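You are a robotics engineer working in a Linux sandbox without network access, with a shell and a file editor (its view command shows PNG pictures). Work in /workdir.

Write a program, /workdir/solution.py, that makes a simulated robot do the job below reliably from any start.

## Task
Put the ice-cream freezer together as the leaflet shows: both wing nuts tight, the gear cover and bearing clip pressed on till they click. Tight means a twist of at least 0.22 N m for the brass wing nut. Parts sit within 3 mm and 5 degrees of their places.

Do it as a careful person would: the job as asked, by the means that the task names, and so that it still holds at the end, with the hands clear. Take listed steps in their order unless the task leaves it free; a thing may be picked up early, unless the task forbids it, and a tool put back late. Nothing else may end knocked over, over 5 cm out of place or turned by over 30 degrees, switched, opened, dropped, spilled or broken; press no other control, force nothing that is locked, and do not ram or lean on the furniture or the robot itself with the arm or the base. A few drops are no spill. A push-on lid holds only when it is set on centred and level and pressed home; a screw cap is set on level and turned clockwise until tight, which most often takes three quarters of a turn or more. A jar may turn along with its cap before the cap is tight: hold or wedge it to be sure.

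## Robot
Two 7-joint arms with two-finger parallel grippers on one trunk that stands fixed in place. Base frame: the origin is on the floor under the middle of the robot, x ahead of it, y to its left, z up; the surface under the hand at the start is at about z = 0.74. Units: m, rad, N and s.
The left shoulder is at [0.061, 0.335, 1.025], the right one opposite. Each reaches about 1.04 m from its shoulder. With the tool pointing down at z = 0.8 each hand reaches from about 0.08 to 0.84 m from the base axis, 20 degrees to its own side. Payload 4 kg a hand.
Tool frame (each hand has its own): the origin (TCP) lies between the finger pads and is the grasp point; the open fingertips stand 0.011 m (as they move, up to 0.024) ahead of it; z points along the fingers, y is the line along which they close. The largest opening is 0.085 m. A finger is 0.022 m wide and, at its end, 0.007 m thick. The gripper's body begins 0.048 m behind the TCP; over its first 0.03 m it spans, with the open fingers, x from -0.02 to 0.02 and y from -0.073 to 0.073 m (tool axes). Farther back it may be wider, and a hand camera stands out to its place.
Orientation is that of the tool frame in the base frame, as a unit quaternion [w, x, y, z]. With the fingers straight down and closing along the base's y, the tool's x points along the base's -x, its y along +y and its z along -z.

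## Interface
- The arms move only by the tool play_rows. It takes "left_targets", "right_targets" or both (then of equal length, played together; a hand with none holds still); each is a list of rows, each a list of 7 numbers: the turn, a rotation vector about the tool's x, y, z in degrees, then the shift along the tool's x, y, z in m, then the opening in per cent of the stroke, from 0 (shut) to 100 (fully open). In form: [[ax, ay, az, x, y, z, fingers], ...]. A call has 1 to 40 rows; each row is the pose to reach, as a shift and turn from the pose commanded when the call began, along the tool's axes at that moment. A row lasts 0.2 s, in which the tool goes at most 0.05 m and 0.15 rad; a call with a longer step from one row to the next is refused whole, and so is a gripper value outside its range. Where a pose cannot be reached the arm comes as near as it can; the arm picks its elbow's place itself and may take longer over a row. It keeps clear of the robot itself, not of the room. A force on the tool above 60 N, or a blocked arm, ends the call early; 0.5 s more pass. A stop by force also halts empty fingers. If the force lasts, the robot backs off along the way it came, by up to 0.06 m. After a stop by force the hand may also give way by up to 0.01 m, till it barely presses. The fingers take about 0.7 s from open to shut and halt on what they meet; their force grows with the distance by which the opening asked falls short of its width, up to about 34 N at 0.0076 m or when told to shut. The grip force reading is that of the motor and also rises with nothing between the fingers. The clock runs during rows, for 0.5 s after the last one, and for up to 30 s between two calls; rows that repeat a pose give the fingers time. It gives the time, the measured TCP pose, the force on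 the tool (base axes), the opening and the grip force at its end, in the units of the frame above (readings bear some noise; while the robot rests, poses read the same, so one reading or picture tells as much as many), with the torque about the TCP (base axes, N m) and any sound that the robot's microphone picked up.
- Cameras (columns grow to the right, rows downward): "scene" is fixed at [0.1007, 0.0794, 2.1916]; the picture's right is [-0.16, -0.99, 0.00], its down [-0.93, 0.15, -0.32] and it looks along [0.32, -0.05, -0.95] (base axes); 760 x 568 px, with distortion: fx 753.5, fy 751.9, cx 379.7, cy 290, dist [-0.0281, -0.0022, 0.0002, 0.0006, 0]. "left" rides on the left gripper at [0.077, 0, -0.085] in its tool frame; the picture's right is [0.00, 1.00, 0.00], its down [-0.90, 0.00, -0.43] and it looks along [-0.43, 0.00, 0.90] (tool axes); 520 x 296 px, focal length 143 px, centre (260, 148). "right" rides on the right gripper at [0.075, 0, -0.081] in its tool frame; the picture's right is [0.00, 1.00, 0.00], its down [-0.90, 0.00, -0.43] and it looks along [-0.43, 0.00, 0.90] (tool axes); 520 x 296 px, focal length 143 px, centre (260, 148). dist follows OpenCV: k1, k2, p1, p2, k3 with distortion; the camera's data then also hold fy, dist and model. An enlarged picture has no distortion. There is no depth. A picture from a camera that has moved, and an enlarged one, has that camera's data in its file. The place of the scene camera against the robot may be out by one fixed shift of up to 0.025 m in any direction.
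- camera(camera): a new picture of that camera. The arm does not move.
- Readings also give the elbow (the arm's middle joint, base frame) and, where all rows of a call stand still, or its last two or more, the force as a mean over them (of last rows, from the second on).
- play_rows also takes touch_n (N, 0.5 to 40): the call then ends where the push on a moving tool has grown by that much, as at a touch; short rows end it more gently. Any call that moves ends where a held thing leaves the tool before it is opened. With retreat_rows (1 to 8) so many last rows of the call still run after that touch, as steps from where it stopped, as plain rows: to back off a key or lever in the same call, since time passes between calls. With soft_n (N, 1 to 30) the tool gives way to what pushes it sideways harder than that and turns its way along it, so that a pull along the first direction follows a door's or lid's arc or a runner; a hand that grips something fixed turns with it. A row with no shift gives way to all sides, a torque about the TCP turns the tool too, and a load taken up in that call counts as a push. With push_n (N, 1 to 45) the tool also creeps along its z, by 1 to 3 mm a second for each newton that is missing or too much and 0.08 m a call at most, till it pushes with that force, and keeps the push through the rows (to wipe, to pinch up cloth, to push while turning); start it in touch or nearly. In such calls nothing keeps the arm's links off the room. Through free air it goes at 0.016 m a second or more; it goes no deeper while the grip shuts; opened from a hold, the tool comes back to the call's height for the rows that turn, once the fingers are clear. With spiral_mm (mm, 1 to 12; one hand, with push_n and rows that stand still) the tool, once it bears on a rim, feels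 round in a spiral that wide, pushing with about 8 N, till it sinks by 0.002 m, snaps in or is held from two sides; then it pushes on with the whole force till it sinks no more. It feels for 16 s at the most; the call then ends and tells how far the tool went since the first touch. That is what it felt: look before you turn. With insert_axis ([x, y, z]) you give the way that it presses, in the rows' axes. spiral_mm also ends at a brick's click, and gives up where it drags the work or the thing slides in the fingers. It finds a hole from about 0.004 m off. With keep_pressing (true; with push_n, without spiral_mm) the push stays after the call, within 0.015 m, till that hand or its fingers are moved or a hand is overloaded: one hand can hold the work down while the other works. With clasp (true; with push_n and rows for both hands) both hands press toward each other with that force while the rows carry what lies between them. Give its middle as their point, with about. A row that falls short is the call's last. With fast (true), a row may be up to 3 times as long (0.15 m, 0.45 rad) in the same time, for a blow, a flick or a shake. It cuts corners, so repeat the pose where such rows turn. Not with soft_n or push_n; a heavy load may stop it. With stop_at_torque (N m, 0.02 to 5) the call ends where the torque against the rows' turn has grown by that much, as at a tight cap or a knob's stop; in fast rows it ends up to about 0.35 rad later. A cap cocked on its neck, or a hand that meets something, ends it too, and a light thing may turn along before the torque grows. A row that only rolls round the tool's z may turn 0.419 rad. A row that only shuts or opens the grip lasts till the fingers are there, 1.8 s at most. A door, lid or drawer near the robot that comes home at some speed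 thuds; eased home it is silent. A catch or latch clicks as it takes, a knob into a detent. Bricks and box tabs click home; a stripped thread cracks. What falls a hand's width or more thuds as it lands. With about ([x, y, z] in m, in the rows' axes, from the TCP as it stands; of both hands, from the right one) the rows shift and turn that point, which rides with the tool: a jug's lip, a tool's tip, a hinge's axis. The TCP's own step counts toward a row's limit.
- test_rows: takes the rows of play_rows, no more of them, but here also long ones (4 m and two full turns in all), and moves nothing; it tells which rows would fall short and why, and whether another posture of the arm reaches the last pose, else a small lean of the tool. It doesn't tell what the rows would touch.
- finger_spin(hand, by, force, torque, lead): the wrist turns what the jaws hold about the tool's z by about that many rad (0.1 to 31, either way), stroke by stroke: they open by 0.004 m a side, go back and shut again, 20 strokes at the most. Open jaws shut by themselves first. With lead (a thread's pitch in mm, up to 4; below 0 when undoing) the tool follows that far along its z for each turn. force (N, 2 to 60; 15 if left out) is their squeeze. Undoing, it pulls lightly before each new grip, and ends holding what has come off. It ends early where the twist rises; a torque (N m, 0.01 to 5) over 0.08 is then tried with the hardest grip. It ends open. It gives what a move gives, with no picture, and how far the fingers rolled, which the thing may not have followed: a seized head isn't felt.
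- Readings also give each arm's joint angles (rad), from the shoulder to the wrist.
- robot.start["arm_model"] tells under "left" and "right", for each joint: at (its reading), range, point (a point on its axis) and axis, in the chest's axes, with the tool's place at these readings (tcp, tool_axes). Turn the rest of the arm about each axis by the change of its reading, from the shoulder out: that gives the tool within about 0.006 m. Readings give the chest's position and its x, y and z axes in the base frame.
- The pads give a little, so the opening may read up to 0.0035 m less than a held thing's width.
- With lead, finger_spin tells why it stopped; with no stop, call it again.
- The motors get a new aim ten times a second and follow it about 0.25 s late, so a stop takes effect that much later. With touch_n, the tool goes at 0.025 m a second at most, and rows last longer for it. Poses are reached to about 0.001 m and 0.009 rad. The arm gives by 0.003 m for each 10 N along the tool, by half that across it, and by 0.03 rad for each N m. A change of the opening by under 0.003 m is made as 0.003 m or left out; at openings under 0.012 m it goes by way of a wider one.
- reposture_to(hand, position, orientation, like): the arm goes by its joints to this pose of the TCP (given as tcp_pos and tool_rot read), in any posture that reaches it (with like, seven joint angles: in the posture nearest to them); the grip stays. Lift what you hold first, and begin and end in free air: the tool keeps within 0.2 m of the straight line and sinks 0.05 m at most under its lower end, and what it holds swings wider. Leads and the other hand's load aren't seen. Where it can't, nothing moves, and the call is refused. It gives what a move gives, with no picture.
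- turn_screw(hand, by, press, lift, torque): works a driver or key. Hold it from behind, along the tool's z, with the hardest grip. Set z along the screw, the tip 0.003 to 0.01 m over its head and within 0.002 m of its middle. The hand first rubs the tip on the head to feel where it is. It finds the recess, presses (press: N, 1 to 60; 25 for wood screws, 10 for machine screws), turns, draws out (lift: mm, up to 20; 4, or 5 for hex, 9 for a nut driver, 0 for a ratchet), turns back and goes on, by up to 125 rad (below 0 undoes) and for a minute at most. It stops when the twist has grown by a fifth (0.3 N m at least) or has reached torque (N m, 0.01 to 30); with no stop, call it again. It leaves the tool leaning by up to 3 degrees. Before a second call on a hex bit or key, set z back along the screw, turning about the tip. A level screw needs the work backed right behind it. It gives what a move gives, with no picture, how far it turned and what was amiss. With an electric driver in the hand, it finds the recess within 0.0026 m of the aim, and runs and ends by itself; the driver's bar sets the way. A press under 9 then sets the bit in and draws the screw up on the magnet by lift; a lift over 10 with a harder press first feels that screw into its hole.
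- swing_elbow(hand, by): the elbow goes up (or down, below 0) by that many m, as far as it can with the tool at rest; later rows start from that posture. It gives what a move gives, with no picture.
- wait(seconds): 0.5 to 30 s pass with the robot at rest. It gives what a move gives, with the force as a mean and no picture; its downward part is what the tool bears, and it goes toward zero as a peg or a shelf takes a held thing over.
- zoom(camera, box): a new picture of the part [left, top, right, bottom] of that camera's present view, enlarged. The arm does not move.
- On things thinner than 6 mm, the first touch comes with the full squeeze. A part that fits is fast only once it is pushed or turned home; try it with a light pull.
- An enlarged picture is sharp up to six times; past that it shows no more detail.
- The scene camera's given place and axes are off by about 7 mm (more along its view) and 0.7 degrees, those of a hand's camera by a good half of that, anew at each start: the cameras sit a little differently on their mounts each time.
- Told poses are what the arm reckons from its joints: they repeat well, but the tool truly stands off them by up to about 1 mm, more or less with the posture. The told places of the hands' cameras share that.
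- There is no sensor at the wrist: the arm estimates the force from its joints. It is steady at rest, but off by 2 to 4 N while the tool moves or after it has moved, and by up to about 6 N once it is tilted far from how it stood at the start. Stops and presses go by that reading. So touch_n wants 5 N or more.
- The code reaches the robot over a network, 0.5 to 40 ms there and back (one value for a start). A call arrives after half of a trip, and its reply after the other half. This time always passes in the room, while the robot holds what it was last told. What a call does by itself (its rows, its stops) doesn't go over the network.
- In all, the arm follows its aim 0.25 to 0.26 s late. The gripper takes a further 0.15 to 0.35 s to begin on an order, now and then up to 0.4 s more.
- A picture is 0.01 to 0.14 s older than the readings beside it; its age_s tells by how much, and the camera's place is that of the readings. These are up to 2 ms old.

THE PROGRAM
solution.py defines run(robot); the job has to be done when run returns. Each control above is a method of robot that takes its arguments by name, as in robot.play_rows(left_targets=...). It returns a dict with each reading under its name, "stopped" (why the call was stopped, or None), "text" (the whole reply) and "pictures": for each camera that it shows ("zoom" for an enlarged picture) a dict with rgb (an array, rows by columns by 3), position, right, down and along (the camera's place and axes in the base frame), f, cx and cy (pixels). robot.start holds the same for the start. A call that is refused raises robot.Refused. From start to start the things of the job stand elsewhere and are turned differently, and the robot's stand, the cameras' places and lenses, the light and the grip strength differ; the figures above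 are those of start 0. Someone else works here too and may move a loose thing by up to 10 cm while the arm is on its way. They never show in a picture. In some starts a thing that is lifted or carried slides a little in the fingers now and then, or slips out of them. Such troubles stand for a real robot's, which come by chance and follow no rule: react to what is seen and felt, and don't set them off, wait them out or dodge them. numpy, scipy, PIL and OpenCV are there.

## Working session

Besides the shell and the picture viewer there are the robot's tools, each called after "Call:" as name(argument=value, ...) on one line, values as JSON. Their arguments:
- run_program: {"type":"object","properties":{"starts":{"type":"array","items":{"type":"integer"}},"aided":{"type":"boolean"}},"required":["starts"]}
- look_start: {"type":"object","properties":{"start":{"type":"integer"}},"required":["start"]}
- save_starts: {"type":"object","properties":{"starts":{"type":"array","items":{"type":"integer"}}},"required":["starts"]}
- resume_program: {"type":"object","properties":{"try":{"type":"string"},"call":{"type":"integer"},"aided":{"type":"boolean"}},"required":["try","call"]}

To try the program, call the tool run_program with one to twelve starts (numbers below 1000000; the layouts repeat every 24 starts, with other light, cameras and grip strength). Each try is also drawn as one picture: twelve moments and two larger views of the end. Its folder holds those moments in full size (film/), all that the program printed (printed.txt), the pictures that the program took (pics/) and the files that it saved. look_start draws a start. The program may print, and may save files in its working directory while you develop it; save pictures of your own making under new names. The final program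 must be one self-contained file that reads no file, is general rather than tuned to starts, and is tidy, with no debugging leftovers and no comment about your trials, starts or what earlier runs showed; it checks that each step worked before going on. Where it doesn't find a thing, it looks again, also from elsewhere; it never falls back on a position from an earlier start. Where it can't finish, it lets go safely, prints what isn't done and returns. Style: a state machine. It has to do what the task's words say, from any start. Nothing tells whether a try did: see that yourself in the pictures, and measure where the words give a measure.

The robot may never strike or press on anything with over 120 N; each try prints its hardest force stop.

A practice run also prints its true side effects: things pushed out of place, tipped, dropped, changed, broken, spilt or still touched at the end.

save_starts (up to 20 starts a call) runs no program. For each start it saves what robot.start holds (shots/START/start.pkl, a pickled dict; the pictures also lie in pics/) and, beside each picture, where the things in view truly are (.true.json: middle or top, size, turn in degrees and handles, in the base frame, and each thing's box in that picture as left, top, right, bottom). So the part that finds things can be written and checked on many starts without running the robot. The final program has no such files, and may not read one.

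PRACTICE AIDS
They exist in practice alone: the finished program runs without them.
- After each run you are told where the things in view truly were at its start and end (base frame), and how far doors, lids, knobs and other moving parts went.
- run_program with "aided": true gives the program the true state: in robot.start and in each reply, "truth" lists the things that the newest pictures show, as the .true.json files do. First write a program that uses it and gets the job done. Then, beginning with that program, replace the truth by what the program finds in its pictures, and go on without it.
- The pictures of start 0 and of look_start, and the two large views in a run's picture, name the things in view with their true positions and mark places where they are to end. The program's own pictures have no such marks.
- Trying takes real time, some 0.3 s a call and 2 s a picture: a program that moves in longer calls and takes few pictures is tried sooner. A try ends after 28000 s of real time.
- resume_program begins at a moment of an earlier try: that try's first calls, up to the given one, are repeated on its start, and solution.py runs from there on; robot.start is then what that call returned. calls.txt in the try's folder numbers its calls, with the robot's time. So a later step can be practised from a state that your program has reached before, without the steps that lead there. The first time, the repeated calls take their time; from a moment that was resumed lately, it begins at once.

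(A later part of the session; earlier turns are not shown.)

```bash
cd /workdir; cat src/c_vision.py src/d_arm.py
```

```text
# ------------------------------------------------------------------------------------------------------------ vision

FLAT = (4, 4, 0, 0, 0, 6)       # how far a fit may go in x, y, z and about them: a part that stands on something
ROUND = (4, 4, 0, 0, 0, 0)      # the same for a round part
COARSE, FINE = (4, 3, 2, 1.4, 1, 0.7, 0.5, 0.35), (1.5, 1, 0.7, 0.5, 0.35, 0.25)


class View:
    """A picture from a hand camera, with the pose and the opening of the hand at that moment."""

    def __init__(self, picture, arm, tool):
        self.rgb, self.focal = picture["rgb"], picture["f"]
        self.centre = np.array([picture["cx"], picture["cy"]]) - 0.5
        self.arm, self.tool, self.width = arm, tool, arm.width

    @cached_property
    def soft(self):
        return cv2.GaussianBlur(16 * np.sqrt(self.rgb.astype(np.float32) + 4), (0, 0), 0.7)

    @property
    def camera(self):
        return self.tool @ self.arm.mount

    def pixels(self, in_camera):
        return in_camera[..., :2] / np.maximum(in_camera[..., 2:], 1.0) * self.focal + self.centre

    def project(self, points):
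        return self.pixels(apply(inv(self.camera), points))

    def shows(self, points, others=()):
        """Which of the points lie in the picture and are hidden neither by the hand nor by the other things."""
        pixels, eye = self.project(points), self.camera[:3, 3]
        seen = (pixels > 3).all(1) & (pixels < np.array(self.rgb.shape[1::-1]) - 4).all(1)
        if not seen.any():
            return seen
        middle = points[seen].mean(0)
        reach, ray = norm(points[seen] - middle, axis=1).max(), unit(eye - middle)
        screens = [(hand_shape(round(self.width)), self.tool, 1.0)]
        screens += [(thing.shape, thing.pose, -0.15) for thing in others
                    if norm(np.cross(thing.middle - middle, ray)) < reach + thing.shape.size]
        for shape, where, margin in screens:
            into = inv(where)
            seen[seen] = ~shape.hides(apply(into, points[seen]), apply(into, eye), margin)
        return seen

    def steps_across(self, pixels, normals, length):
        """The changes of colour met on short lines through the pixels: how far along, and how marked they are."""
        offsets = np.arange(-length, length + 0.01, 0.5)
        profile = 0
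        for aside in (-1.5, 0, 1.5):
            grid = (pixels + aside * normals[:, ::-1] * (-1, 1))[:, None] + normals[:, None] * offsets[:, None]
            profile = profile + cv2.remap(self.soft, grid.astype(np.float32), None, cv2.INTER_CUBIC,
                                          borderMode=cv2.BORDER_REPLICATE) / 3
        slope = norm(profile[:, 2:] - profile[:, :-2], axis=2)
        before, here, after = slope[:, :-2], slope[:, 1:-1], slope[:, 2:]
        where = offsets[2:-2] + 0.25 * (before - after) / np.minimum(before - 2 * here + after, -1e-6)
        weight = np.where((here > before) & (here >= after) & (here > 3), (here / (here + 15)) ** 2, 0)
        best = np.argsort(-weight, axis=1)[:, :6]
        return np.take_along_axis(where, best, 1), np.take_along_axis(weight, best, 1)


def edge_terms(view, where, points, tangents, blur):
    """Compares model edges with a picture, in units of the blur (mm) that is allowed for.

    Gives the steps of colour near each point, their weights, and how the point moves across its edge when the model
    (first six columns) or the camera (last six) is shifted and turned.
    """
    into = inv(view.camera) @ where
    seen = apply(into, points)
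    pixels = view.pixels(seen)
    normals = unit(view.pixels(seen + 0.1 * tangents @ into[:3, :3].T) - pixels)[:, ::-1] * (-1, 1)
    scale = max(0.6, blur * view.focal / np.median(seen[:, 2]))
    offsets, weights = view.steps_across(pixels, normals, max(3.0, 3 * scale))
    pull = np.c_[normals, -(normals * seen[:, :2]).sum(1) / seen[:, 2]] * view.focal / seen[:, 2:]
    local = pull @ into[:3, :3]
    motion = np.c_[local, np.radians(np.cross(points, local)), -pull, -np.radians(np.cross(seen, pull))]
    return offsets / scale, weights, motion / scale


def thing_terms(thing, views, others, blur, inside=np.eye(4)):
    """The edge terms of a thing, for changes in a frame in which the thing has the pose `inside`."""
    terms, frame = [], thing.pose @ inv(inside)
    for view in views:
        points, tangents = thing.shape.edges(apply(inv(thing.pose), view.camera[:3, 3]))
        seen = view.shows(apply(thing.pose, points), [other for other in others if other is not thing])
        if seen.any():
            terms.append(edge_terms(view, frame, apply(inside, points[seen]), tangents[seen] @ inside[:3, :3].T, blur))
    return terms


def solve(terms, freedom, gone):
    """The change that best lays the model edges on the steps of colour, and the share of the edges that find one."""
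    offsets, weights, motion = joined(terms)
    free = np.flatnonzero(freedom)
    motion, stiffness = motion[:, free], 1 / np.asarray(freedom, float)[free] ** 2
    change = np.zeros(len(freedom))
    for _ in range(8):
        claim = weights * np.exp(-0.5 * (offsets - (motion @ change[free])[:, None]) ** 2)
        total = claim.sum(1)
        aim, trust = (claim * offsets).sum(1) / (total + 1e-12), total / (total + 0.1)
        change[free] = np.linalg.solve((motion.T * trust) @ motion + np.diag(stiffness),
                                       motion.T @ (trust * aim) - stiffness * gone[free])
    return change, trust.mean()


def fit(thing, views, others, freedom=FLAT, blurs=FINE, about=None):
    """Moves a thing to where the pictures show it. Gives the share of its edges that were found.

    The freedom is counted in the frame `about`, or else in the level frame on which the thing rests.
    """
    gone, share, inside = np.zeros(6), 0.0, thing.rest if about is None else inv(about) @ thing.pose
    for blur in blurs:
        terms = thing_terms(thing, views, others, blur, inside)
        if sum(len(term[0]) for term in terms) < 15:
            return 0.0
        change, share = solve(terms, freedom, gone)
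        thing.pose = thing.pose @ inv(inside) @ twist(change) @ inside
        gone += change
    return share


def best_fit(thing, guesses, views, others, freedom=FLAT, blurs=COARSE, about=None):
    """Fits a thing from each of the poses, with a wide and a narrow catch, and keeps the best. Gives its share."""
    results = []
    for guess, first in product(guesses, {0, max(len(blurs) - 5, 0)}):
        thing.pose = guess
        results.append((fit(thing, views, others, freedom, blurs[first:], about), thing.pose))
    share, thing.pose = max(results, key=lambda result: result[0])
    return share


def fit_mount(arm, finger_views, blurs, thing=None, views=()):
    """Finds how a camera sits on its hand, from the fingers and from a thing seen with the wrist turned."""
    freedom, gone, share = np.r_[np.multiply(FLAT, thing is not None), 8, 8, 8, 0.7, 0.7, 0.7], np.zeros(12), 0.0
    for blur in blurs:
        terms = thing_terms(thing, views, (), blur) if views else []
        for view in finger_views:
            points, tangents = finger_edges(view.width)
            pixels = view.project(apply(view.tool, points))
            seen = (pixels > 3).all(1) & (pixels < np.array(view.rgb.shape[1::-1]) - 4).all(1)
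            offsets, weights, motion = edge_terms(view, view.tool, points[seen], tangents[seen], blur)
            terms.append((offsets, weights, motion * np.repeat((0, 1), 6)))
        change, share = solve(terms, freedom, gone)
        arm.mount = arm.mount @ twist(change[6:])
        if thing is not None:
            thing.pose = thing.pose @ twist(change[:6])
        gone += change
    return share


# -------------------------------------------------------------------------------------------------------------- arms

UPPER_ARM, FOREARM, WRIST_TO_TCP = 420.8, 314.3, 309.5
REACH = 722.0                   # from the shoulder to the wrist, with a little in hand
WRIST_TURN, WRIST_BEND = 150.0, 112.0
ROW_SHIFT, ROW_TURN, MOST_ROWS = 42.0, 7.0, 40
GIVE = 0.6                      # mm for each newton with which the tool presses down
PICTURE, FOCAL = np.array([520, 296]), 143.0
EASY_POSTURE = [-0.33, 0.15, 0.0, 1.55, 0.0, 1.4, 0.33]     # elbow up, every joint far from its stops


def picture_axes(picture):
    return Rotation.from_matrix(np.c_[picture["right"], picture["down"], picture["along"]]).as_matrix()


class Arm:
    def __init__(self, robot, side):
        self.robot, self.side = robot, side
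        self.sign = 1 if side == "left" else -1
        self.shoulder = np.array([60.0, 335.0 * self.sign, 1025.0])
        self.parking = pose(400, 450 * self.sign, 1080) @ DOWN
        self.load, self.grip, self.cramped, self.heard = None, None, False, ""
        self.read(robot.start)
        self.opening = STROKE
        self.told_mount = self.pose[:3, :3].T @ picture_axes(robot.start["pictures"][side])
        self.mount = rigid(self.told_mount, CAMERA)

    def read(self, reply):
        w, x, y, z = reply[self.side + "_tool_rot"]
        self.pose = rigid(Rotation.from_quat([x, y, z, w]).as_matrix(), 1000 * np.array(reply[self.side + "_tcp_pos"]))
        self.aim = self.pose        # what the arm is told to reach; it lies below the pose while the tool presses
        self.width = 1000 * reply[self.side + "_grip_width"]
        self.force, self.torque = np.array(reply[self.side + "_ft_force"]), reply[self.side + "_ft_torque"][2]
        self.wrist_turn = -self.sign * np.degrees(reply[self.side + "_joint angles"][6])
        self.stopped = reply["stopped"]
        self.heard += str(reply.get("heard") or "")
        if self.load is not None and not self.holds:
            raise Trouble(f"the {self.load.kind.name} has slipped out of the fingers")

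    @property
    def holds(self):
        return self.load is not None and self.width > max(self.grip.width - 5, 1.5)

    # reach

    def to_wrist(self, poses):
        return poses[..., :3, 3] - WRIST_TO_TCP * poses[..., :3, 2] - self.shoulder

    def bearing(self, poses):
        wrist = self.to_wrist(poses)
        return np.degrees(np.arctan2(wrist[..., 1], wrist[..., 0]))

    def stretch(self, poses):
        return norm(self.to_wrist(poses), axis=-1)

    def bend(self, poses):
        """The angle between the forearm and the tool, with the elbow up."""
        wrist, length, bearing = self.to_wrist(poses), self.stretch(poses), np.radians(self.bearing(poses))
        cosine = (FOREARM ** 2 + length ** 2 - UPPER_ARM ** 2) / (2 * FOREARM * length)
        rise = np.arcsin(wrist[..., 2] / length) - np.arccos(np.clip(cosine, -1, 1))
        forearm = np.stack([np.cos(rise) * np.cos(bearing), np.cos(rise) * np.sin(bearing), np.sin(rise)], axis=-1)
        return angle_between(forearm, poses[..., :3, 2])

    def strain(self, poses):
        """How awkward the poses are for this arm; infinite where it cannot take them."""
        length, bend, turn = self.stretch(poses), self.bend(poses), np.abs(wrap(yaw_of(poses) - self.bearing(poses)))
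        possible = (length <= REACH) & (length > 340) & (bend < WRIST_BEND) & (bend > 25) & (turn < WRIST_TURN)
        return np.where(possible, (np.maximum(length - 690, 0) / 20) ** 2 + (turn / 120) ** 4, np.inf)

    def within_reach(self, target):
        """The pose, leaned toward the shoulder as far as it takes to reach it."""
        axis = unit(np.cross(target[:3, 3] - self.shoulder, (0, 0, 1)))
        for lean in np.arange(0, 50, 0.5):
            leaned = rigid(Rotation.from_rotvec(lean * axis, degrees=True).as_matrix() @ target[:3, :3], target[:3, 3])
            if self.stretch(leaned) <= REACH + 3 and self.bend(leaned) <= WRIST_BEND + 1:
                break
        return leaned

    # motion

    def coordinates(self, target):
        """Position, heading, pitch and roll, with the heading counted so that the wrist never passes its stop."""
        heading, pitch, roll = Rotation.from_matrix((target @ DOWN)[:3, :3]).as_euler("ZYX", degrees=True)
        middle = self.bearing(target) + (self.wrist_turn if target is self.pose else 0)
        return np.r_[target[:3, 3], middle + wrap(heading - middle), pitch, roll]

    def line(self, start, goal, step):
        """Poses on a straight line that starts and ends gently."""
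        a, b = self.coordinates(start), self.coordinates(goal)
        count = int(1.5 * max(norm((b - a)[:3]) / step, norm((b - a)[3:]) / ROW_TURN)) + 1
        shares = np.arange(1, count + 1) / count
        return [self.within_reach(pose(*(a + (b - a) * s * s * (3 - 2 * s))) @ DOWN) for s in shares]

    def play(self, poses, **options):
        """Plays the poses as rows, with further rows wherever a step would be too long."""
        path, last = [], self.aim
        for target in poses:
            step = inv(last) @ target
            change = np.r_[step[:3, 3], turn_of(step)]
            count = int(max(norm(change[:3]) / (ROW_SHIFT + 1), norm(change[3:]) / (ROW_TURN + 0.3))) + 1
            path += [last @ twist(change * (i + 1) / count) for i in range(count)]
            last = target
        while path:
            now, path, rows = path[:MOST_ROWS], path[MOST_ROWS:], []
            for target in now:
                step = inv(self.aim) @ target
                rows.append([*map(float, turn_of(step)), *map(float, step[:3, 3] / 1000), 100 * self.opening / STROKE])
            self.read(self.robot.play_rows(**{self.side + "_targets": rows}, **options))
            if self.stopped or self.misses(now[-1]):
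                return

    def misses(self, target):
        miss = inv(target) @ self.pose
        return norm(miss[:3, 3]) > 5 or norm(turn_of(miss)) > 1.2

    def move(self, *goals, step=ROW_SHIFT, opening=None):
        """Goes through free air, and checks that it has arrived."""
        if opening is not None:
            self.opening = float(np.clip(opening, 0, STROKE))
        path = []
        for start, goal in zip((self.pose,) + goals, goals):
            path += self.line(start, goal, step)
        self.play(path + path[-1:])
        if not self.stopped and self.misses(path[-1]) and norm((self.pose - path[-1])[:3, 3]) < 25 and norm(self.force) < 9:
            self.play(path[-1:] * 2)
        if self.stopped:
            raise Trouble(f"the {self.side} arm was stopped: {self.stopped}")
        if self.misses(path[-1]):
            self.cramped = True
            raise Trouble(f"the {self.side} arm could not reach its goal")

    def glide(self, goal, step, **options):
        """Goes straight and at an even, low speed."""
        change = inv(self.aim) @ goal
        change = np.r_[change[:3, 3], turn_of(change)]
        count = int(max(norm(change[:3]), norm(change[3:])) / step) + 1
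        self.play([self.aim @ twist(change * (i + 1) / count) for i in range(count)], **options)
        if not self.stopped and self.pose[2, 3] - goal[2, 3] > 2.5:
            self.aim = goal

    def set_fingers(self, opening):
        self.opening = float(np.clip(opening, 0, STROKE))
        self.play([self.pose] * 2)

    def release(self):
        opening, self.load, self.grip = self.grip.width + self.grip.play, None, None
        self.set_fingers(max(opening, self.width))

    def bear_down(self, force, depth):
        """Presses straight down, harder step by step and giving way sideways, until something snaps or sinks that deep."""
        start = self.pose[2, 3]
        for _ in range(20):
            if self.force[2] >= force or "snap" in self.heard or start - self.pose[2, 3] > depth:
                return
            aim = shifted(self.aim, *np.clip(0.2 * self.force[:2], -1.5, 1.5), -3)
            self.play([aim] * 2)
            if self.stopped:
                return
            self.aim = aim

    def feel_round(self):
        """Feels for the hole under the held part, in a spiral."""
        self.play([self.aim] * 3, push_n=10, spiral_mm=4, insert_axis=list(map(float, -self.pose[2, :3])))
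        if not self.stopped and self.force[2] > 5:
            self.aim = shifted(self.pose, z=-GIVE * self.force[2])

    def roll(self, angle, per_row, advance_by=0.0, **options):
        """Turns the tool about its own axis; with the tool pointing down, clockwise."""
        count = int(abs(angle) / per_row - 1e-6) + 1
        rows = [[0, 0, float(angle * share), 0, 0, float(advance_by * share / 1000), 100 * self.opening / STROKE]
                for share in np.arange(1, count + 1) / count]
        self.read(self.robot.play_rows(**{self.side + "_targets": rows}, **options))

    def unwind(self, target):
        """Goes to the pose by its joints, into the easy posture."""
        x, y, z, w = Rotation.from_matrix(target[:3, :3]).as_quat()
        self.cramped = False
        self.read(self.robot.reposture_to(hand=self.side, position=list(map(float, target[:3, 3] / 1000)),
                                          orientation=list(map(float, (w, x, y, z))), like=EASY_POSTURE))

    # camera

    def look(self, point=None, size=None):
        """A picture; if a point is given, enlarged so that it spans `size` there."""
        if point is None:
            return self.view_of(self.robot.camera(camera=self.side)["pictures"][self.side])
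        x, y, depth = apply(inv(self.pose @ self.mount), point)
        depth = max(depth, 30.0)
        half = PICTURE / PICTURE[1] * np.clip(FOCAL * size / 2 / depth, 25, PICTURE[1] / 2)
        middle = np.clip(PICTURE / 2 + FOCAL * np.array([x, y]) / depth, half, PICTURE - half)
        corners = [int(round(value)) for value in (*(middle - half), *(middle + half))]
        return self.view_of(self.robot.zoom(camera=self.side, box=corners)["pictures"]["zoom"])

    def view_of(self, picture):
        return View(picture, self, rigid(picture_axes(picture) @ self.told_mount.T, self.pose[:3, 3]))

    def over(self, point, turned_like, z):
        """The pose at height z, turned like the given one, that has the camera straight above the point."""
        target = rigid(turned_like[:3, :3], (*point[:2], z))
        for _ in range(3):
            camera = (self.within_reach(target) @ self.mount)[:3, 3]
            target = shifted(target, *(point[:2] - camera[:2]))
        return target

    def viewpoint(self, points, turned_like, z):
        """A pose at height z with a free view of the points: as nearly over the first, and so turned, as can be."""
        changes = np.array(list(product(range(-120, 121, 15), range(-120, 121, 15), range(-180, 180, 30))))
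        tools = np.tile(pose(z=z), (len(changes), 1, 1))
        tools[:, :3, :3] = Rotation.from_rotvec(changes * (0, 0, 1), degrees=True).as_matrix() @ turned_like[:3, :3]
        tools[:, :2, 3] = points[0, :2] + changes[:, :2] - tools[:, :2, :3] @ self.mount[:3, 3]
        costs = norm(changes[:, :2], axis=1) / 40 + np.abs(changes[:, 2]) / 15 + self.strain(tools)
        least, best = np.inf, None
        for index in np.argsort(costs):
            if costs[index] >= least:
                break
            hidden = self.hides(tools[index], points)
            if (cost := costs[index] + 10 * hidden.mean() + 4 * hidden[0]) < least:
                least, best = cost, tools[index]
        if best is None:
            raise Trouble(f"the {self.side} camera cannot get over its work")
        return best

    def hides(self, tool, points):
        """Which of the points the camera would not see, past the hand and its load, with the tool at that pose."""
        points, eye = apply(inv(tool), points), self.mount[:3, 3]
        seen = apply(inv(self.mount), points)
        hidden = (FOCAL * np.abs(seen[:, :2]) > 0.45 * PICTURE * seen[:, 2:]).any(1)
        hidden |= hand_shape(round(self.width)).hides(points, eye, 2.0)
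        if self.load is not None:
            into = inv(self.load.local)
            hidden |= self.load.shape.hides(apply(into, points), apply(into, eye), 3.0)
        return hidden
```

```bash
cd /workdir; cat src/e_search.py src/f_plan.py
```

```text
# ------------------------------------------------------------------------------------------------------------ search

# The hues of each material, in shade and in glare: log(red / green) and log(blue / green), less those of the table.
HUES = [("table", (0, 0)), ("steel", (0.14, 0.2)), ("blue", (-0.3, 0.6)), ("wood", (0.42, -0.25)), ("wood", (0.24, -0.07)),
        ("brass", (0.2, -0.6)), ("red", (1.0, 0.1))]
MATERIALS = ["table", "steel", "blue", "wood", "brass", "red", "black"]
FOUND = 0.43                    # the share of its edges that a thing must show in the overview
CELL = 2.0
MAP_X, MAP_Y = np.arange(330, 980, CELL), np.arange(-680, 760, CELL)


def draw_hull(image, pixels, value):
    cv2.fillConvexPoly(image, cv2.convexHull(np.clip(np.round(pixels), -9999, 9999).astype(np.int32)), value)


def materials_in(view):
    """For each pixel, which of the materials it may show."""
    tones = np.log(cv2.GaussianBlur(view.rgb.astype(np.float32), (0, 0), 0.8) + 8)
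    tones = np.dstack([tones[..., 0] - tones[..., 1], tones[..., 2] - tones[..., 1], tones[..., 1]])
    green = (tones[..., 0] < -0.01) & (tones[..., 1] < -0.08) & (tones[..., 1] > -0.45)
    tones -= np.median(tones[green], axis=0) if green.any() else 0
    nearest = np.argmin([norm(tones[..., :2] - np.float32(hue), axis=2) for _, hue in HUES], axis=0)
    shown = {name: np.array([name == other for other, _ in HUES])[nearest] for name in MATERIALS}
    shown["black"] = shown["steel"] & (tones[..., 2] < -0.45)
    return np.dstack([shown[name] for name in MATERIALS]).astype(np.float32)


def template(things, level):
    """How things look from above, with a margin of table: offsets in cells, heights, materials and weights."""
    half = 110
    heights, materials = np.zeros((2, 2 * half + 1, 2 * half + 1), np.float32)
    clouds = [(apply(inv(level) @ thing.pose @ solid.at, solid.skin()), solid.colour)
              for thing in things for solid in thing.shape.solids]
    for cloud, colour in sorted(clouds, key=lambda pair: pair[0][:, 2].max()):
        draw_hull(heights, cloud[:, 1::-1] / CELL + half, cloud[:, 2].max())
        draw_hull(materials, cloud[:, 1::-1] / CELL + half, MATERIALS.index(colour))
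    distance, nearest = distance_transform_edt(heights == 0, return_indices=True)
    cells = np.argwhere((distance == 0) | (distance > 1) & (distance < 4.5))
    materials = materials[tuple(cells.T)].astype(int)
    shares = np.sqrt(np.bincount(materials))
    shares[0] = shares[1:].sum()
    weights = (shares / shares.sum())[materials] / np.bincount(materials)[materials]
    return cells - half, 8 * np.round(heights[tuple(nearest)][tuple(cells.T)] / 8), materials, weights


class Search:
    """Finds parts on the table: the pictures are laid over each other at the heights of a part's top faces."""

    def __init__(self, views, known):
        self.views, self.known = views, []
        self.materials = [materials_in(view) for view in views]
        self.open = [np.ones(view.rgb.shape[:2], np.float32) for view in views]
        for view, mask in zip(views, self.open):
            for solid in hand_shape(round(view.width)).solids:
                draw_hull(mask, view.project(apply(view.tool @ solid.at, solid.corners)), 0)
        for thing in known:
            self.add(thing)

    def add(self, thing):
        self.known.append(thing)
        for view, mask in zip(self.views, self.open):
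            for solid in thing.shape.solids:
                draw_hull(mask, view.project(apply(thing.pose @ solid.at, solid.skin())), 0)

    def layer(self, height, material):
        """A map of how surely the material is seen at that height over the table."""
        total = np.zeros((len(MAP_X), len(MAP_Y), 2), np.float32)
        cell_to_room = np.array([[0, CELL, MAP_X[0]], [CELL, 0, MAP_Y[0]], [0, 0, TABLE + height], [0, 0, 1]])
        for view, materials, mask in zip(self.views, self.materials, self.open):
            lens = np.array([[view.focal, 0, view.centre[0]], [0, view.focal, view.centre[1]], [0, 0, 1]])
            x, y, z = view.camera[:3, 3]
            steep = np.outer(*(np.exp(-(offset / (z - TABLE - height) / 0.35) ** 2) for offset in (MAP_X - x, MAP_Y - y)))
            total += steep[..., None] * cv2.warpPerspective(
                np.dstack([materials[..., material] * mask, mask]), lens @ inv(view.camera)[:3] @ cell_to_room,
                total.shape[1::-1], flags=cv2.INTER_LINEAR | cv2.WARP_INVERSE_MAP)
        return total[..., 0] / (total[..., 1] + 0.002)

    def likely_places(self, thing, riders, count=5):
        """The best matches for a thing and what rides on it, as pairs of score and pose."""
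        cells, heights, materials, weights = template([thing, *riders], thing.pose @ inv(thing.rest))
        layers = {key: self.layer(*key) for key in set(zip(heights, materials))}
        symmetry = 1 if any(rider.kind is FRAME for rider in riders) else thing.symmetry
        yaws = np.arange(0, 360 / symmetry, np.clip(300 / thing.shape.size, 4, 15)) if symmetry else [0]
        half, scores = int(norm(cells, axis=1).max()) + 1, []
        for yaw in yaws:
            spots = np.round(cells @ pose(yaw=yaw)[:2, :2].T).astype(int) + half
            inner = outer = 0
            for (height, material), layer in layers.items():
                chosen = (heights == height) & (materials == material)
                kernel = np.zeros((2 * half + 1, 2 * half + 1), np.float32)
                np.add.at(kernel, tuple(spots[chosen].T), 2 * weights[chosen])
                match = cv2.filter2D(layer, -1, kernel, borderType=cv2.BORDER_CONSTANT)
                inner, outer = (inner + match, outer) if material else (inner, outer + match)
            scores.append(inner * outer)
        best, turn, places = np.max(scores, axis=0), np.argmax(scores, axis=0), []
        for _ in range(count):
            i, j = np.unravel_index(best.argmax(), best.shape)
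            places.append((best[i, j], pose(MAP_X[i], MAP_Y[j], TABLE, yaw=yaws[turn[i, j]]) @ thing.rest))
            cv2.circle(best, (int(j), int(i)), max(10, half // 2), 0, -1)
        return places

    def best_views(self, thing):
        shown = {view: view.shows(thing.points[::20], [other for other in self.known if other is not thing]).mean()
                 for view in self.views}
        seeing = [view for view in self.views if shown[view] > 0.6 * max(shown.values())]
        return sorted(seeing, key=lambda view: norm(view.camera[:2, 3] - thing.middle[:2]))[:3]

    def refit(self, thing, riders=()):
        return best_fit(thing, [thing.pose], self.best_views(thing), [*self.known, *riders], FLAT, COARSE[1:-1])

    def locate(self, thing, riders=()):
        """Moves the thing to its best match on the table and gives its share; zero if no match is good enough."""
        places, (best, share, found) = self.likely_places(thing, riders), (0.3, 0.0, thing.pose)
        for offsets in ((0,), (-7, 7)):
            for (score, where), x, y in product(places, offsets, offsets):
                thing.pose = shifted(where, x, y)
                if 0.8 * np.sqrt(score) > best and (seen := self.refit(thing, riders)) > max(FOUND, best / np.sqrt(score)):
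                    best, share, found = seen * np.sqrt(score), seen, thing.pose
            if share:
                break
        thing.pose = found
        return share


# ---------------------------------------------------------------------------------------------------------- planning

@dataclass(eq=False)
class Plan:
    arm: Arm
    grip: Grip
    hold: np.ndarray            # the tool's pose in the part's frame
    place: np.ndarray = None    # where the part goes
    cost: float = 0.0


def ways_of(choices, frame=np.eye(4)):
    """Every grip with every heading and lean: the grips, the tool's poses, and their costs."""
    ways = []
    for grip, lean in product(choices, range(-45, 46, 5)):
        if abs(lean) <= grip.lean:
            aside = -np.clip(lean / 5, -grip.toe, grip.toe)
            leaned = pose(aside, z=11 * np.sin(np.radians(abs(lean))), pitch=lean) @ DOWN @ pose(z=-11 - advance(grip.width))
            cost = grip.cost + abs(lean) / (10 if lean < 0 else 5)
            ways += [(grip, frame @ pose(*grip.tips, yaw=heading) @ leaned, cost) for heading in grip.headings]
    grips, holds, costs = zip(*ways)
    return grips, np.array(holds), np.array(costs)


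def ways_to_hold(part):
    return ways_of(part.fall.grips, inv(part.rest)) if part.fall else ways_of(part.kind.grips)


def backed(tool, grip, height):
    """The tool's pose at that height on its way in to a grip."""
    return tool @ pose(z=height / tool[2, 2]) if grip and grip.axial else shifted(tool, z=height)


class Room:
    """The things as a cloud of points, to tell how much room a hand has among them."""

    def __init__(self, things, exact, slack):
        clouds = [thing.points for thing in things]
        self.points = np.concatenate(clouds)
        self.slack = np.concatenate([np.full(len(cloud), 0.0 if thing in exact else slack)
                                     for thing, cloud in zip(things, clouds)])
        self.loose = self.slack > 0

    def cost(self, tool, grip):
        """For the hand coming down to this pose: infinite if it touches, small if it has room to spare."""
        hand = hand_shape(grip.width + grip.play, grip.width, True)
        if apply(tool, hand.points)[:, 2].min() < TABLE + 1:
            return np.inf
        near = norm(self.points[:, :2] - tool[:2, 3], axis=1) < 130 + 250 * norm(tool[:2, 2])
        points, slack, loose, least = self.points[near], self.slack[near], self.loose[near], 12.0
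        for rise in (0, 10, 22, 36, 55, 80):
            local = apply(inv(backed(tool, grip, rise)), points)
            close = (np.abs(local[:, 0] - 22) < 100) & (np.abs(local[:, 1]) < 96) & (local[:, 2] < 48)
            gaps = hand.gap(local[close]) - slack[close]
            if gaps.min(initial=1) < 0.5:
                return np.inf
            least = gaps[loose[close]].min(initial=least)
        return (12 - least) / 6


def raised(poses, height):
    return pose(z=height) @ poses


def cheapest(costs, count=None):
    """The indices of the finite costs, from the least upward."""
    order = np.argsort(costs, axis=None)[:np.isfinite(costs).sum()]
    return zip(*np.unravel_index(order[:count], costs.shape))


def slid(where, change):
    return shifted(where, *change[:2]) @ pose(yaw=change[2])


def would_suit(thing, where, suits):
    """What the test `suits` says with the thing standing there."""
    home, thing.pose = thing.pose, where
    verdict, thing.pose = suits(), home
    return verdict


def depth_within(ground, x, y):
    return -(ConvexHull(ground).equations @ (x, y, 1)).max()


def over_stud(tub_pose, x):
    """The upright tool over the nut on the stud at x."""
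    return pose(*apply(tub_pose, (x, 0, NUT_ON + 60))) @ DOWN


@dataclass
class Planner:
    arms: list
    things: list
    slack: float                # how far the hand keeps from things whose places are not known exactly
    tried: list = ()            # the tool's poses at grasps that have come to nothing

    def can_take(self, part, among):
        """Whether a hand can get at the part with these things about it."""
        grips, holds, _ = ways_to_hold(part)
        picks, room = part.pose @ holds, Room({*among, part}, [part], self.slack)
        strain = np.min([arm.strain(picks) + arm.strain(raised(picks, 25)) for arm in self.arms], axis=0)
        return any(room.cost(picks[way], grips[way]) < np.inf for way in np.flatnonzero(strain < np.inf))

    def move(self, part, places, entry):
        """The best way for one hand to take the part and bring it to one of the places, or None."""
        grips, holds, costs = ways_to_hold(part)
        picks, puts = part.pose @ holds, np.array(places)[None] @ holds[:, None]
        for tool in self.tried:
            costs = costs + 3 * (np.abs(picks - tool) < (0.4, 0.4, 0.4, 15)).all((1, 2))
        too_flat = np.where(puts[..., 2, 2] < -0.68, 0, np.inf)
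        totals = np.array([(costs + arm.strain(picks) / 2 + arm.strain(raised(picks, 25)) / 2)[:, None] + too_flat
                           + arm.strain(puts) / 2 + arm.strain(raised(puts, entry + 6)) for arm in self.arms])
        fixed = [thing for thing in self.things if thing.done or thing is part.anchor]
        pick_room = Room(self.things, fixed + [part] if part.anchor else [part], self.slack)
        put_room = Room([thing for thing in self.things if thing is not part], fixed, self.slack)
        pick_cost = lru_cache(None)(lambda way: pick_room.cost(picks[way], grips[way]))
        best, weighed = None, 0
        for arm, way, place in cheapest(totals):
            cost = totals[arm, way, place]
            if cost >= (best.cost if best else np.inf) or weighed > 300:
                break
            cost += pick_cost(way)
            if cost < (best.cost if best else np.inf):
                cost, weighed = cost + put_room.cost(puts[way, place], grips[way]), weighed + 1
                if cost < (best.cost if best else np.inf):
                    best = Plan(self.arms[arm], grips[way], holds[way], places[place], cost)
        return best

    def relocation(self, part, ground, suits=lambda: True, turns=(0,), yaws=ALL_ROUND):
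        """A way to put the part down near the robot, tipped by one of the turns, at a free spot that `suits` accepts."""
        if not self.can_take(part, self.things):
            return None
        cloud = np.concatenate([thing.points for thing in self.things if thing is not part])[::3]
        rests = [part.shape.resting(pose(pitch=turn) @ (part.fall or part.kind).rest) for turn in turns]
        radius = norm(apply(rests[0], part.shape.points)[:, :2], axis=1).max()
        spots = []
        for x, y in product(range(430, 760, 30), range(-480, 481, 30)):
            distance = norm(cloud[:, :2] - (x, y), axis=1)
            free = min(distance.min() - radius, distance[cloud[:, 2] > TABLE + 60].min() - 70)
            if free > 15 and depth_within(ground, x, y) > min(radius + 15, 60):
                spots.append((abs(y) + x - 3 * min(free, 50), x, y))
        for _, x, y in sorted(spots)[:25]:
            plan = self.move(part, [pose(x, y, TABLE, yaw=a) @ rest for a in yaws for rest in rests], 20)
            if plan and would_suit(part, plan.place, suits):
                return plan
        return None

    def push(self, part, ground):
        """A way to push the part over the table with shut fingers, to where a hand can get at it. Low parts may go along."""
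        tall = [thing for thing in self.things if thing is not part and thing.points[:, 2].max() > TABLE + 45]
        before, after = Room(self.things, [part], self.slack), Room(tall, [], self.slack)
        cloud = after.points[norm(after.points - part.middle, axis=1) < 200 + part.shape.size][::2]
        _, holds, costs = ways_of([SHUT])
        for among, length, heading in product((self.things, tall), (60, 110, 170), sorted(ALL_ROUND, key=lambda a: abs(a - 180))):
            line = pose(*part.middle[:2], TABLE, yaw=heading)
            slides = [pose(*distance * line[:3, 0]) for distance in spread(15, length, 15)]
            if (depth_within(ground, *apply(line, (length + 70, 0, 0))[:2]) < 0
                    or any(part.shape.gap(apply(inv(slide @ part.pose), cloud)).min(initial=9) < 1 for slide in slides)
                    or not would_suit(part, slides[-1] @ part.pose, lambda: self.can_take(part, among))):
                continue
            ahead, aside, _ = apply(inv(line), part.points).T
            for behind in ahead[np.abs(aside) < 15].min() - (18, 32):
                starts = line @ pose(behind) @ holds
                totals = np.array([costs + arm.strain(raised(starts, 25)) + arm.strain(slides[-1] @ starts)
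                                   for arm in self.arms])
                for arm, way in cheapest(totals, 60):
                    if (before.cost(starts[way], SHUT) < np.inf
                            and all(after.cost(slide @ starts[way], SHUT) < np.inf for slide in slides)):
                        return Plan(self.arms[arm], SHUT, inv(part.pose) @ starts[way], slides[-1] @ part.pose)
        return None

    def stretch(self, tool):
        return min(arm.stretch(tool) for arm in self.arms)

    def studs_in_reach(self, tub_pose, spare):
        return all(self.stretch(over_stud(tub_pose, x)) < REACH - spare for x in (STUD, -STUD))

    def leaves_room(self, tub):
        """Whether the tub lets the hands get at every part that lies beside it."""
        return all(self.can_take(part, [tub]) for part in self.things
                   if part.kind.grips and not (part.done or part.anchor) and norm((part.pose - tub.pose)[:2, 3]) < 200)

    def shift(self, tub, suits=lambda: True):
        """The smallest slide and turn of the tub that `suits` accepts and that keeps both studs within reach, or None."""
        others = [thing for thing in self.things if not thing.done]
        room = Room(self.things, [thing for thing in self.things if thing.done and thing.kind is not NUT], 4)
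        loose = Room(others, [], self.slack)
        cloud = loose.points[norm(loose.points[:, :2] - tub.pose[:2, 3], axis=1) < 260]
        grips, holds, costs = ways_to_hold(tub)
        costs, shifts = 3 * costs + [room.cost(tub.pose @ hold, grip) for grip, hold in zip(grips, holds)], []
        for change in product(range(45, -121, -15), range(-60, 61, 15), range(-90, 91, 15)):
            goal = slid(tub.pose, change)
            if self.studs_in_reach(goal, 12):
                clip = self.stretch(over_stud(goal @ pose(yaw=90), BEARING))
                shifts.append((np.hypot(*change[:2]) / 25 + abs(change[2]) / 30 + max(clip - 700, 0) / 25, change))
        for _, change in sorted(shifts)[:250]:
            path = np.array([slid(tub.pose, np.multiply(change, share)) for share in np.linspace(0, 1, 9)])
            gaps = [tub.shape.gap(apply(inv(where), cloud)).min(initial=99) for where in path]
            if min(gaps) < min(10, gaps[0]) or not would_suit(tub, path[-1], lambda: suits() and self.leaves_room(tub)):
                continue
            totals = np.array([costs + arm.strain(raised(path[None] @ holds[:, None], 30)).max(1) for arm in self.arms])
            for arm, way in cheapest(totals, 20):
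                if all(loose.cost(where @ holds[way], grips[way]) < np.inf for where in path[2::2]):
                    return Plan(self.arms[arm], grips[way], holds[way], path[-1])
        return None
```

```bash
cd /workdir; sed -n 1,350p src/g_job.py
```

```text
# ----------------------------------------------------------------------------------------------------------- the job

TOUCH = 7.0                             # N: the push that counts as a touch
HEAVY = 8.0                             # N: more than any part weighs
SEEN = 0.42                             # the share of its edges that a thing must show in a close picture
IN_HAND = (1, 0.3, 2, 0.5, 3, 0.5)      # how a part can slide between the fingers, in the tool frame
SURE = 0.5                              # the same before a part is put on it, and once it is in place
TIGHT = 0.33                            # N m: what a nut must be measured to bear
MOST_TROUBLES, MOST_GRASPS = 8, 16      # in one step
LOOKOUTS = ((510, 450), (770, 450), (770, 270), (770, 90), (630, 30), (510, 90), (510, 270))
PARTS = (STAND, FRAME, LID, CAN, DASHER, CRANK, COVER, SCRAPER, GEAR, SPACER, CLIP, NUT)    # in the order of the search


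class Job:
    """The state machine. Each state is a method that does one thing, checks it, and returns the next state."""

    def __init__(self, robot):
        self.robot = robot
        self.arms = [Arm(robot, "left"), Arm(robot, "right")]
        self.things, self.tried = [], []
        self.todo = [(step, places) for step in STEPS for places in step.places]
        self.ground = []            # places where things have stood, and which are therefore on the table
        self.finger_views = {}
        self.calibrated = False
        self.arm, self.part, self.plan = self.arms[0], None, None
        self.place = None           # where the part goes, in its base's frame; None if it is only moved aside
        self.origin = None          # where it can be put back, and on what
        self.troubles = self.surveys = self.attempts = 0

    def run(self):
        state = self.wake
        while state:
            try:
                state = state()
            except (Trouble, ValueError, self.robot.Refused) as trouble:
                print(f"Trouble: {trouble}")
                self.troubles += 1
                state = self.recover if self.troubles <= MOST_TROUBLES else self.give_up

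    # what the states share

    def find(self, kind):
        for thing in self.things:
            if thing.kind is kind:
                return thing
        raise Trouble(f"the {kind.name} was not found")

    def loose(self, kind):
        return [thing for thing in self.things if thing.kind is kind and not thing.done]

    def other(self, arm):
        return self.arms[1 - self.arms.index(arm)]

    @property
    def step(self):
        return self.todo[0][0]

    @property
    def base(self):
        return self.find(self.step.base)

    def safe_height(self, arm, tool):
        """The height at which the tool, turned like this, and its load pass over everything."""
        top = max([TABLE + 175] + [thing.points[:, 2].max() for thing in self.things if thing is not arm.load])
        hang = 25.0 if arm.load is None else -(apply(arm.load.local, arm.load.shape.points) @ tool[2, :3]).min()
        return top + 20 + max(hang, 25.0)

    def travel(self, arm, goal, opening=None):
        """Goes to the goal with the other arm out of the way, unless that one is offering a part."""
        if self.other(arm).load is None:
            self.park(self.other(arm))
        self.arm = arm
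        self.go(arm, goal, opening)

    def go(self, arm, goal, opening=None):
        """Goes up, across and down."""
        if norm((arm.pose - goal)[:3, 3]) < 2 and norm(turn_of(inv(arm.pose) @ goal)) < 1 and opening is None:
            return
        height = max(self.safe_height(arm, arm.pose), self.safe_height(arm, goal))
        corners = [shifted(end, z=height - end[2, 3]) for end in (arm.pose, goal) if end[2, 3] < height - 1]
        arm.move(*corners, goal, opening=opening)

    def park(self, arm):
        if norm(arm.pose - arm.parking) > 10:
            self.go(arm, arm.parking)

    def ease(self, arm):
        """Lifts the hand clear and parks it with the arm in an easy posture."""
        rise = self.safe_height(arm, arm.pose) + 50 - arm.pose[2, 3]
        if rise > 0:
            arm.play(arm.line(arm.pose, shifted(arm.pose, z=rise), 20))
        arm.unwind(arm.parking)

    def look_down_on(self, point, size, turned_like, higher=0.0):
        """Looks at the point and its surroundings from above, past the hand and its load."""
        arm = self.arm
        around = [apply(pose(*point, yaw=a), (radius, 0, 0)) for a in range(0, 360, 45) for radius in (size / 3, size / 7)]
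        self.travel(arm, arm.viewpoint(np.array([point, *around]), turned_like, self.safe_height(arm, turned_like) + higher))
        return arm.look(point, size)

    def see_tub(self, turned_like):
        """Finds the tub anew, since work on it may push it about."""
        tub = self.find(TUB)
        known, views = tub.pose, [self.look_down_on(apply(tub.pose, (0, 0, 125)), 270, turned_like, 15)]
        for offsets, enough in (((0,), 0.6), ((0, -12, 12), 0.5)):
            if best_fit(tub, [shifted(known, x, y) for x, y in product(offsets, offsets)], views, self.things, ROUND) > enough:
                return self.see_turn(views, 21)
        tub.pose = known
        raise Trouble("the tub is not where it was")

    def see_turn(self, views, most):
        """Finds how the tub is turned, up to so far from what is known. Leaves it as it is if the studs do not show."""
        tub, built = self.find(TUB), [thing.kind for thing in self.things if thing.done]
        known, tub.shape = tub.pose, BRIDGE if FRAME in built else POSTS if built.count(SPACER) == 2 else EARS
        share = best_fit(tub, turned(known, range(-most, most + 1, 7)), views, self.things, (1, 1, 0, 0, 0, 4), COARSE[1:])
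        tub.shape, tub.pose = TUB.shape, pose(*known[:3, 3], yaw=yaw_of(tub.pose if share > 0.52 else known))

    def height(self, goal):
        return self.arm.pose[2, 3] - goal[2, 3]

    def lower(self, goal, height, step):
        """Lowers the tool to that height above the goal, unless it meets something. Gives the height left."""
        for _ in range(4):
            before = self.height(goal)
            self.arm.glide(backed(goal, self.arm.grip, height), step, touch_n=TOUCH)
            if self.height(goal) < height + 1.2 or before - self.height(goal) < 1:
                break
        return self.height(goal)

    def sink(self, seat, entries):
        """Lowers the held part to its seat, easing it in wherever it catches. Tells whether it got there."""
        arm, held = self.arm, self.part.local
        arm.heard, carrying, near_enough = "", arm.force[2], min([8, *np.divide(entries, 2)])
        for entry in (*entries, 0):
            goal = seat @ held @ pose(self.step.asides.get(entry, 0)) @ inv(held)
            for height, step in ((entry + 9, 5), (entry + 4, 2.5), (entry - 4, 1.5)):
                if self.height(goal) > height + 1 and self.lower(goal, height, step) > height + 1.5:
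                    break
            past = max(entry - 2.6, 2)
            if self.height(seat) > max(entry + 3, near_enough) and not self.attempts:
                return False
            if self.height(seat) > past:
                arm.bear_down(12, self.height(seat) - past)
            if entry and (self.height(seat) > past or self.height(seat) > 3 and arm.force[2] > carrying + 6):
                arm.feel_round()
            if self.height(seat) > max(past + 1, near_enough):
                return False
        return True

    def follow_slide(self):
        """Looks at the held part, and takes account of it if it has clearly slid or swung between the fingers."""
        arm, part = self.arm, self.part
        held, pads = part.pose, arm.pose @ pose(z=advance(arm.grip.width) + 3)
        views = [arm.look(part.middle, 2.2 * part.shape.size)]
        freedom, swings = (IN_HAND[:4] + (0, 0), (0,)) if part.kind is CLIP else (IN_HAND, (0, -7, 7, -15, 15))
        unmoved = fit(part, views, self.things, np.multiply(freedom, 0.05), FINE[2:], pads)
        guesses = [shifted(pads @ pose(pitch=swing) @ inv(pads) @ held, z=-drop)
                   for drop, swing in product((0, 3, 6, 10, 15), swings)]
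        clearly = 0.03 if self.attempts else 0.09
        if best_fit(part, guesses, views, self.things, freedom, FINE[1:], pads) < max(unmoved + clearly, SEEN):
            part.pose = held

    def let_go(self, anchor):
        arm, part = self.arm, self.part
        part.ride_on(anchor)
        arm.release()
        arm.move(shifted(arm.pose, z=max(30.0, part.points[:, 2].max() + 40 - arm.pose[2, 3])), step=20)

    # finding things

    def wake(self):
        """Moves the hands aside and finds, from its own fingers, how each camera sits."""
        for arm in self.arms:
            with suppress(self.robot.Refused):
                arm.unwind(arm.parking)
            self.park(arm)
        for arm in self.arms:
            arm.set_fingers(45)
            view, results = arm.look(apply(arm.pose, (0, 0, -3)), 60), []
            for offset in product((-6, 0, 6), repeat=3):
                arm.mount = rigid(arm.told_mount, CAMERA + offset)
                results.append((fit_mount(arm, [view], (2.5, 1.5, 1, 0.6, 0.4, 0.25)), arm.mount))
            share, arm.mount = max(results, key=lambda result: result[0])
            if share < 0.5:
                raise Trouble(f"the {arm.side} camera does not show the fingers")
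            self.finger_views[arm] = [view]
        return self.survey

    def survey(self):
        """Looks over the whole table for every part that is not yet in place, and again from other spots if one lacks."""
        views = []
        for _ in range(2):
            dx, dy = ((0, 0), (50, -60), (-40, 60))[self.surveys % 3]
            self.surveys += 1
            for arm, (x, y) in product(self.arms, LOOKOUTS):
                spot = np.array([x + dx, arm.sign * (y + dy), TABLE])
                self.travel(arm, arm.over(spot, pose(pitch=-20 if x > 600 else 0) @ DOWN, 1100), STROKE)
                views.append(arm.look(spot, 340))
            search = Search(views, [])
            self.find_tub(search)
            self.find_parts(search)
            if len(self.things) > sum(kind.count for kind in PARTS):
                break
        self.ground += [point[:2] for thing in self.things for point in thing.points if point[2] < TABLE + 2]
        return self.choose if self.calibrated else self.calibrate

    def find_tub(self, search):
        built = [thing for thing in self.things if thing.done]
        if not built:
            tub = Thing(TUB, pose(z=TABLE))
            if not search.locate(tub):
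                raise Trouble("the tub was not found")
            tub.pose = pose(*tub.pose[:3, 3], yaw=wrap(yaw_of(tub.pose) + 45, 180) - 45)
            tub.done, built = True, [tub]
            self.things.append(tub)
        else:
            tub, yaw = built[0], yaw_of(built[0].pose)
            if search.refit(tub, built[1:]) < 0.55 and not search.locate(tub, built[1:]):
                raise Trouble("the tub was not found again")
            tub.pose = pose(*tub.pose[:3, 3], yaw=yaw + wrap(yaw_of(tub.pose) - yaw, 180))
            self.see_turn(search.best_views(tub), 42)
        for thing in built:
            search.add(thing)

    def find_parts(self, search):
        """Looks for each part on the table, on the stand, and on the freezer if it was last there."""
        for kind in PARTS:
            perched = [thing for thing in self.loose(kind) if isinstance(thing.anchor, Thing) and thing.anchor.done]
            if kind is SCRAPER:
                perched += [Thing(kind, stand.pose @ at, stand) for stand in search.known if stand.kind is STAND
                            for at in ON_STAND]
            for _ in range(kind.count - sum(thing.kind is kind for thing in search.known)):
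                shares = {thing: search.refit(thing) for thing in perched if thing not in search.known}
                if max(shares.values(), default=0) < 0.6:
                    for fall in kind.lies:
                        if fall is None or self.surveys > 1:
                            thing = Thing(kind, pose(z=TABLE) @ (fall or kind).rest, fall=fall)
                            shares[thing] = search.locate(thing)
                if max(shares.values(), default=0) > FOUND:
                    search.add(max(shares, key=shares.get))
        self.things = search.known

    def calibrate(self):
        """Refines the cameras' mounts by looking at the tub with the wrist turned three ways."""
        tub = self.find(TUB)
        for arm in self.arms[::-1]:
            views, first = [], arm.mount
            for turn in (-120, 0, 120):
                self.travel(arm, pose(*tub.pose[:2, 3], 1010, yaw=arm.bearing(tub.pose @ DOWN) + turn) @ DOWN)
                views.append(arm.look(apply(tub.pose, (0, 0, 120)), 250))
            best_fit(tub, turned(tub.pose, (0, -10, 10)), views, (), FLAT, COARSE[:4])
            if fit_mount(arm, self.finger_views[arm], COARSE, tub, views) < 0.55:
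                arm.mount = first
                raise Trouble("the tub is not where it was")
        self.calibrated = True
        return self.choose

    # deciding

    def choose(self):
        """Picks the next thing to move, and the way to hold it."""
        if not self.todo:
            return self.finish
        if len(self.tried) >= MOST_GRASPS:
            return self.give_up
        planner = Planner([arm for arm in self.arms if arm.load is None], self.things, 4 if self.troubles < 3 else 1.5,
                          self.tried)
        for arm in planner.arms:
            if arm.cramped:
                self.ease(arm)
        if not self.choose_tub(planner):
            if self.choose_nut():
                return self.run_down
            if not self.choose_early(planner):
                self.choose_part(planner)
        if self.plan is None and not self.choose_room(planner):
            raise Trouble(f"there is no way to take the {self.part.kind.name}")
        self.tried.append(self.part.pose @ self.plan.hold)
        self.attempts = 0
        return self.approach

    def choose_part(self, planner):
        step, base = self.step, self.base
        parts, entries = self.loose(step.kind), [entry for entry in self.todo if entry[0] is step]
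        if not parts:
            raise Trouble(f"the {step.kind.name} was not found")
        if all(part.fall for part in parts):
            return self.choose_fallen(planner, parts[0])
        parts = [part for part in parts if part.anchor in self.arms] or [part for part in parts if not part.fall]

        def direct(part, places):
            return planner.move(part, [base.pose @ place for place in places], step.entries[0])

        plans = {(i, j): direct(part, entry[1]) for i, part in enumerate(parts) for j, entry in enumerate(entries)}
        costs = {pair: plan.cost if plan else 100 for pair, plan in plans.items()}
        i, j = min(plans, key=lambda pair: 1.01 * costs[pair] + costs.get((1 - pair[0], 1 - pair[1]), 0))
        self.todo.insert(0, self.todo.pop(j))
        self.part, self.plan = parts[i], plans[i, j]
        self.place = inv(base.pose) @ self.plan.place if self.plan else None
        if self.plan is None and step.kind is not SCRAPER:
            self.plan = planner.relocation(self.part, self.ground, lambda: direct(self.part, entries[j][1]))

    def choose_fallen(self, planner, part):
        """Picks a fallen part, to hand it over or stand it up; or to move it first, if it lies too awkwardly for that."""
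        def righted():
            return planner.relocation(part, self.ground, turns=part.fall.righting)

        self.part, self.place = part, None
        if part.fall.righting:
            self.plan = righted() or planner.relocation(part, self.ground, righted, yaws=range(105, 256, 15))
        else:
            self.plan = planner.move(part, [part.pose], 20)

    def choose_nut(self):
        """Picks a nut that already sits on a stud but is not yet tight."""
        for nut, (index, (step, places)) in product(self.things, enumerate(self.todo[:2])):
            if nut.kind is step.kind is NUT and norm((self.find(TUB).pose @ places[0] - nut.pose)[:3, 3]) < 14:
                self.part, self.place = nut, places[0]
                self.todo.insert(0, self.todo.pop(index))
                nut.ride_on(self.base)
                nut.local[:2, 3] = self.place[:2, 3]
                return True
        return False

    def choose_tub(self, planner):
        """Picks the tub, to slide it a little, if it stands too far away or too close to a part."""
        tub = self.find(TUB)
        if self.step.kind not in (CAN, FRAME, NUT) or planner.studs_in_reach(tub.pose, 4) and planner.leaves_room(tub):
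            return False
        self.part, self.plan, self.place = tub, planner.shift(tub), None
        return self.plan is not None

    def choose_room(self, planner):
        """Makes room for the hands: moves aside what keeps them from the part, or pushes the part itself into the open."""
        part, tub, roomy = self.part, self.find(TUB), replace(planner, slack=planner.slack + 6)
        neighbours = sorted((thing for thing in self.things if thing is not part and thing.kind.grips and not thing.anchor),
                            key=lambda thing: thing.shape.gap(apply(inv(thing.pose), part.points)).min())

        def free():
            return roomy.can_take(part, self.things)

        def moves():
            for thing in neighbours:
                if planner.can_take(part, [t for t in self.things if t is not thing and not (t.done and thing is tub)]):
                    yield thing, planner.shift(tub, free) if thing is tub else planner.relocation(thing, self.ground, free)
            if not part.anchor:
                yield part, planner.push(part, self.ground)
            for thing in neighbours[:2]:
```

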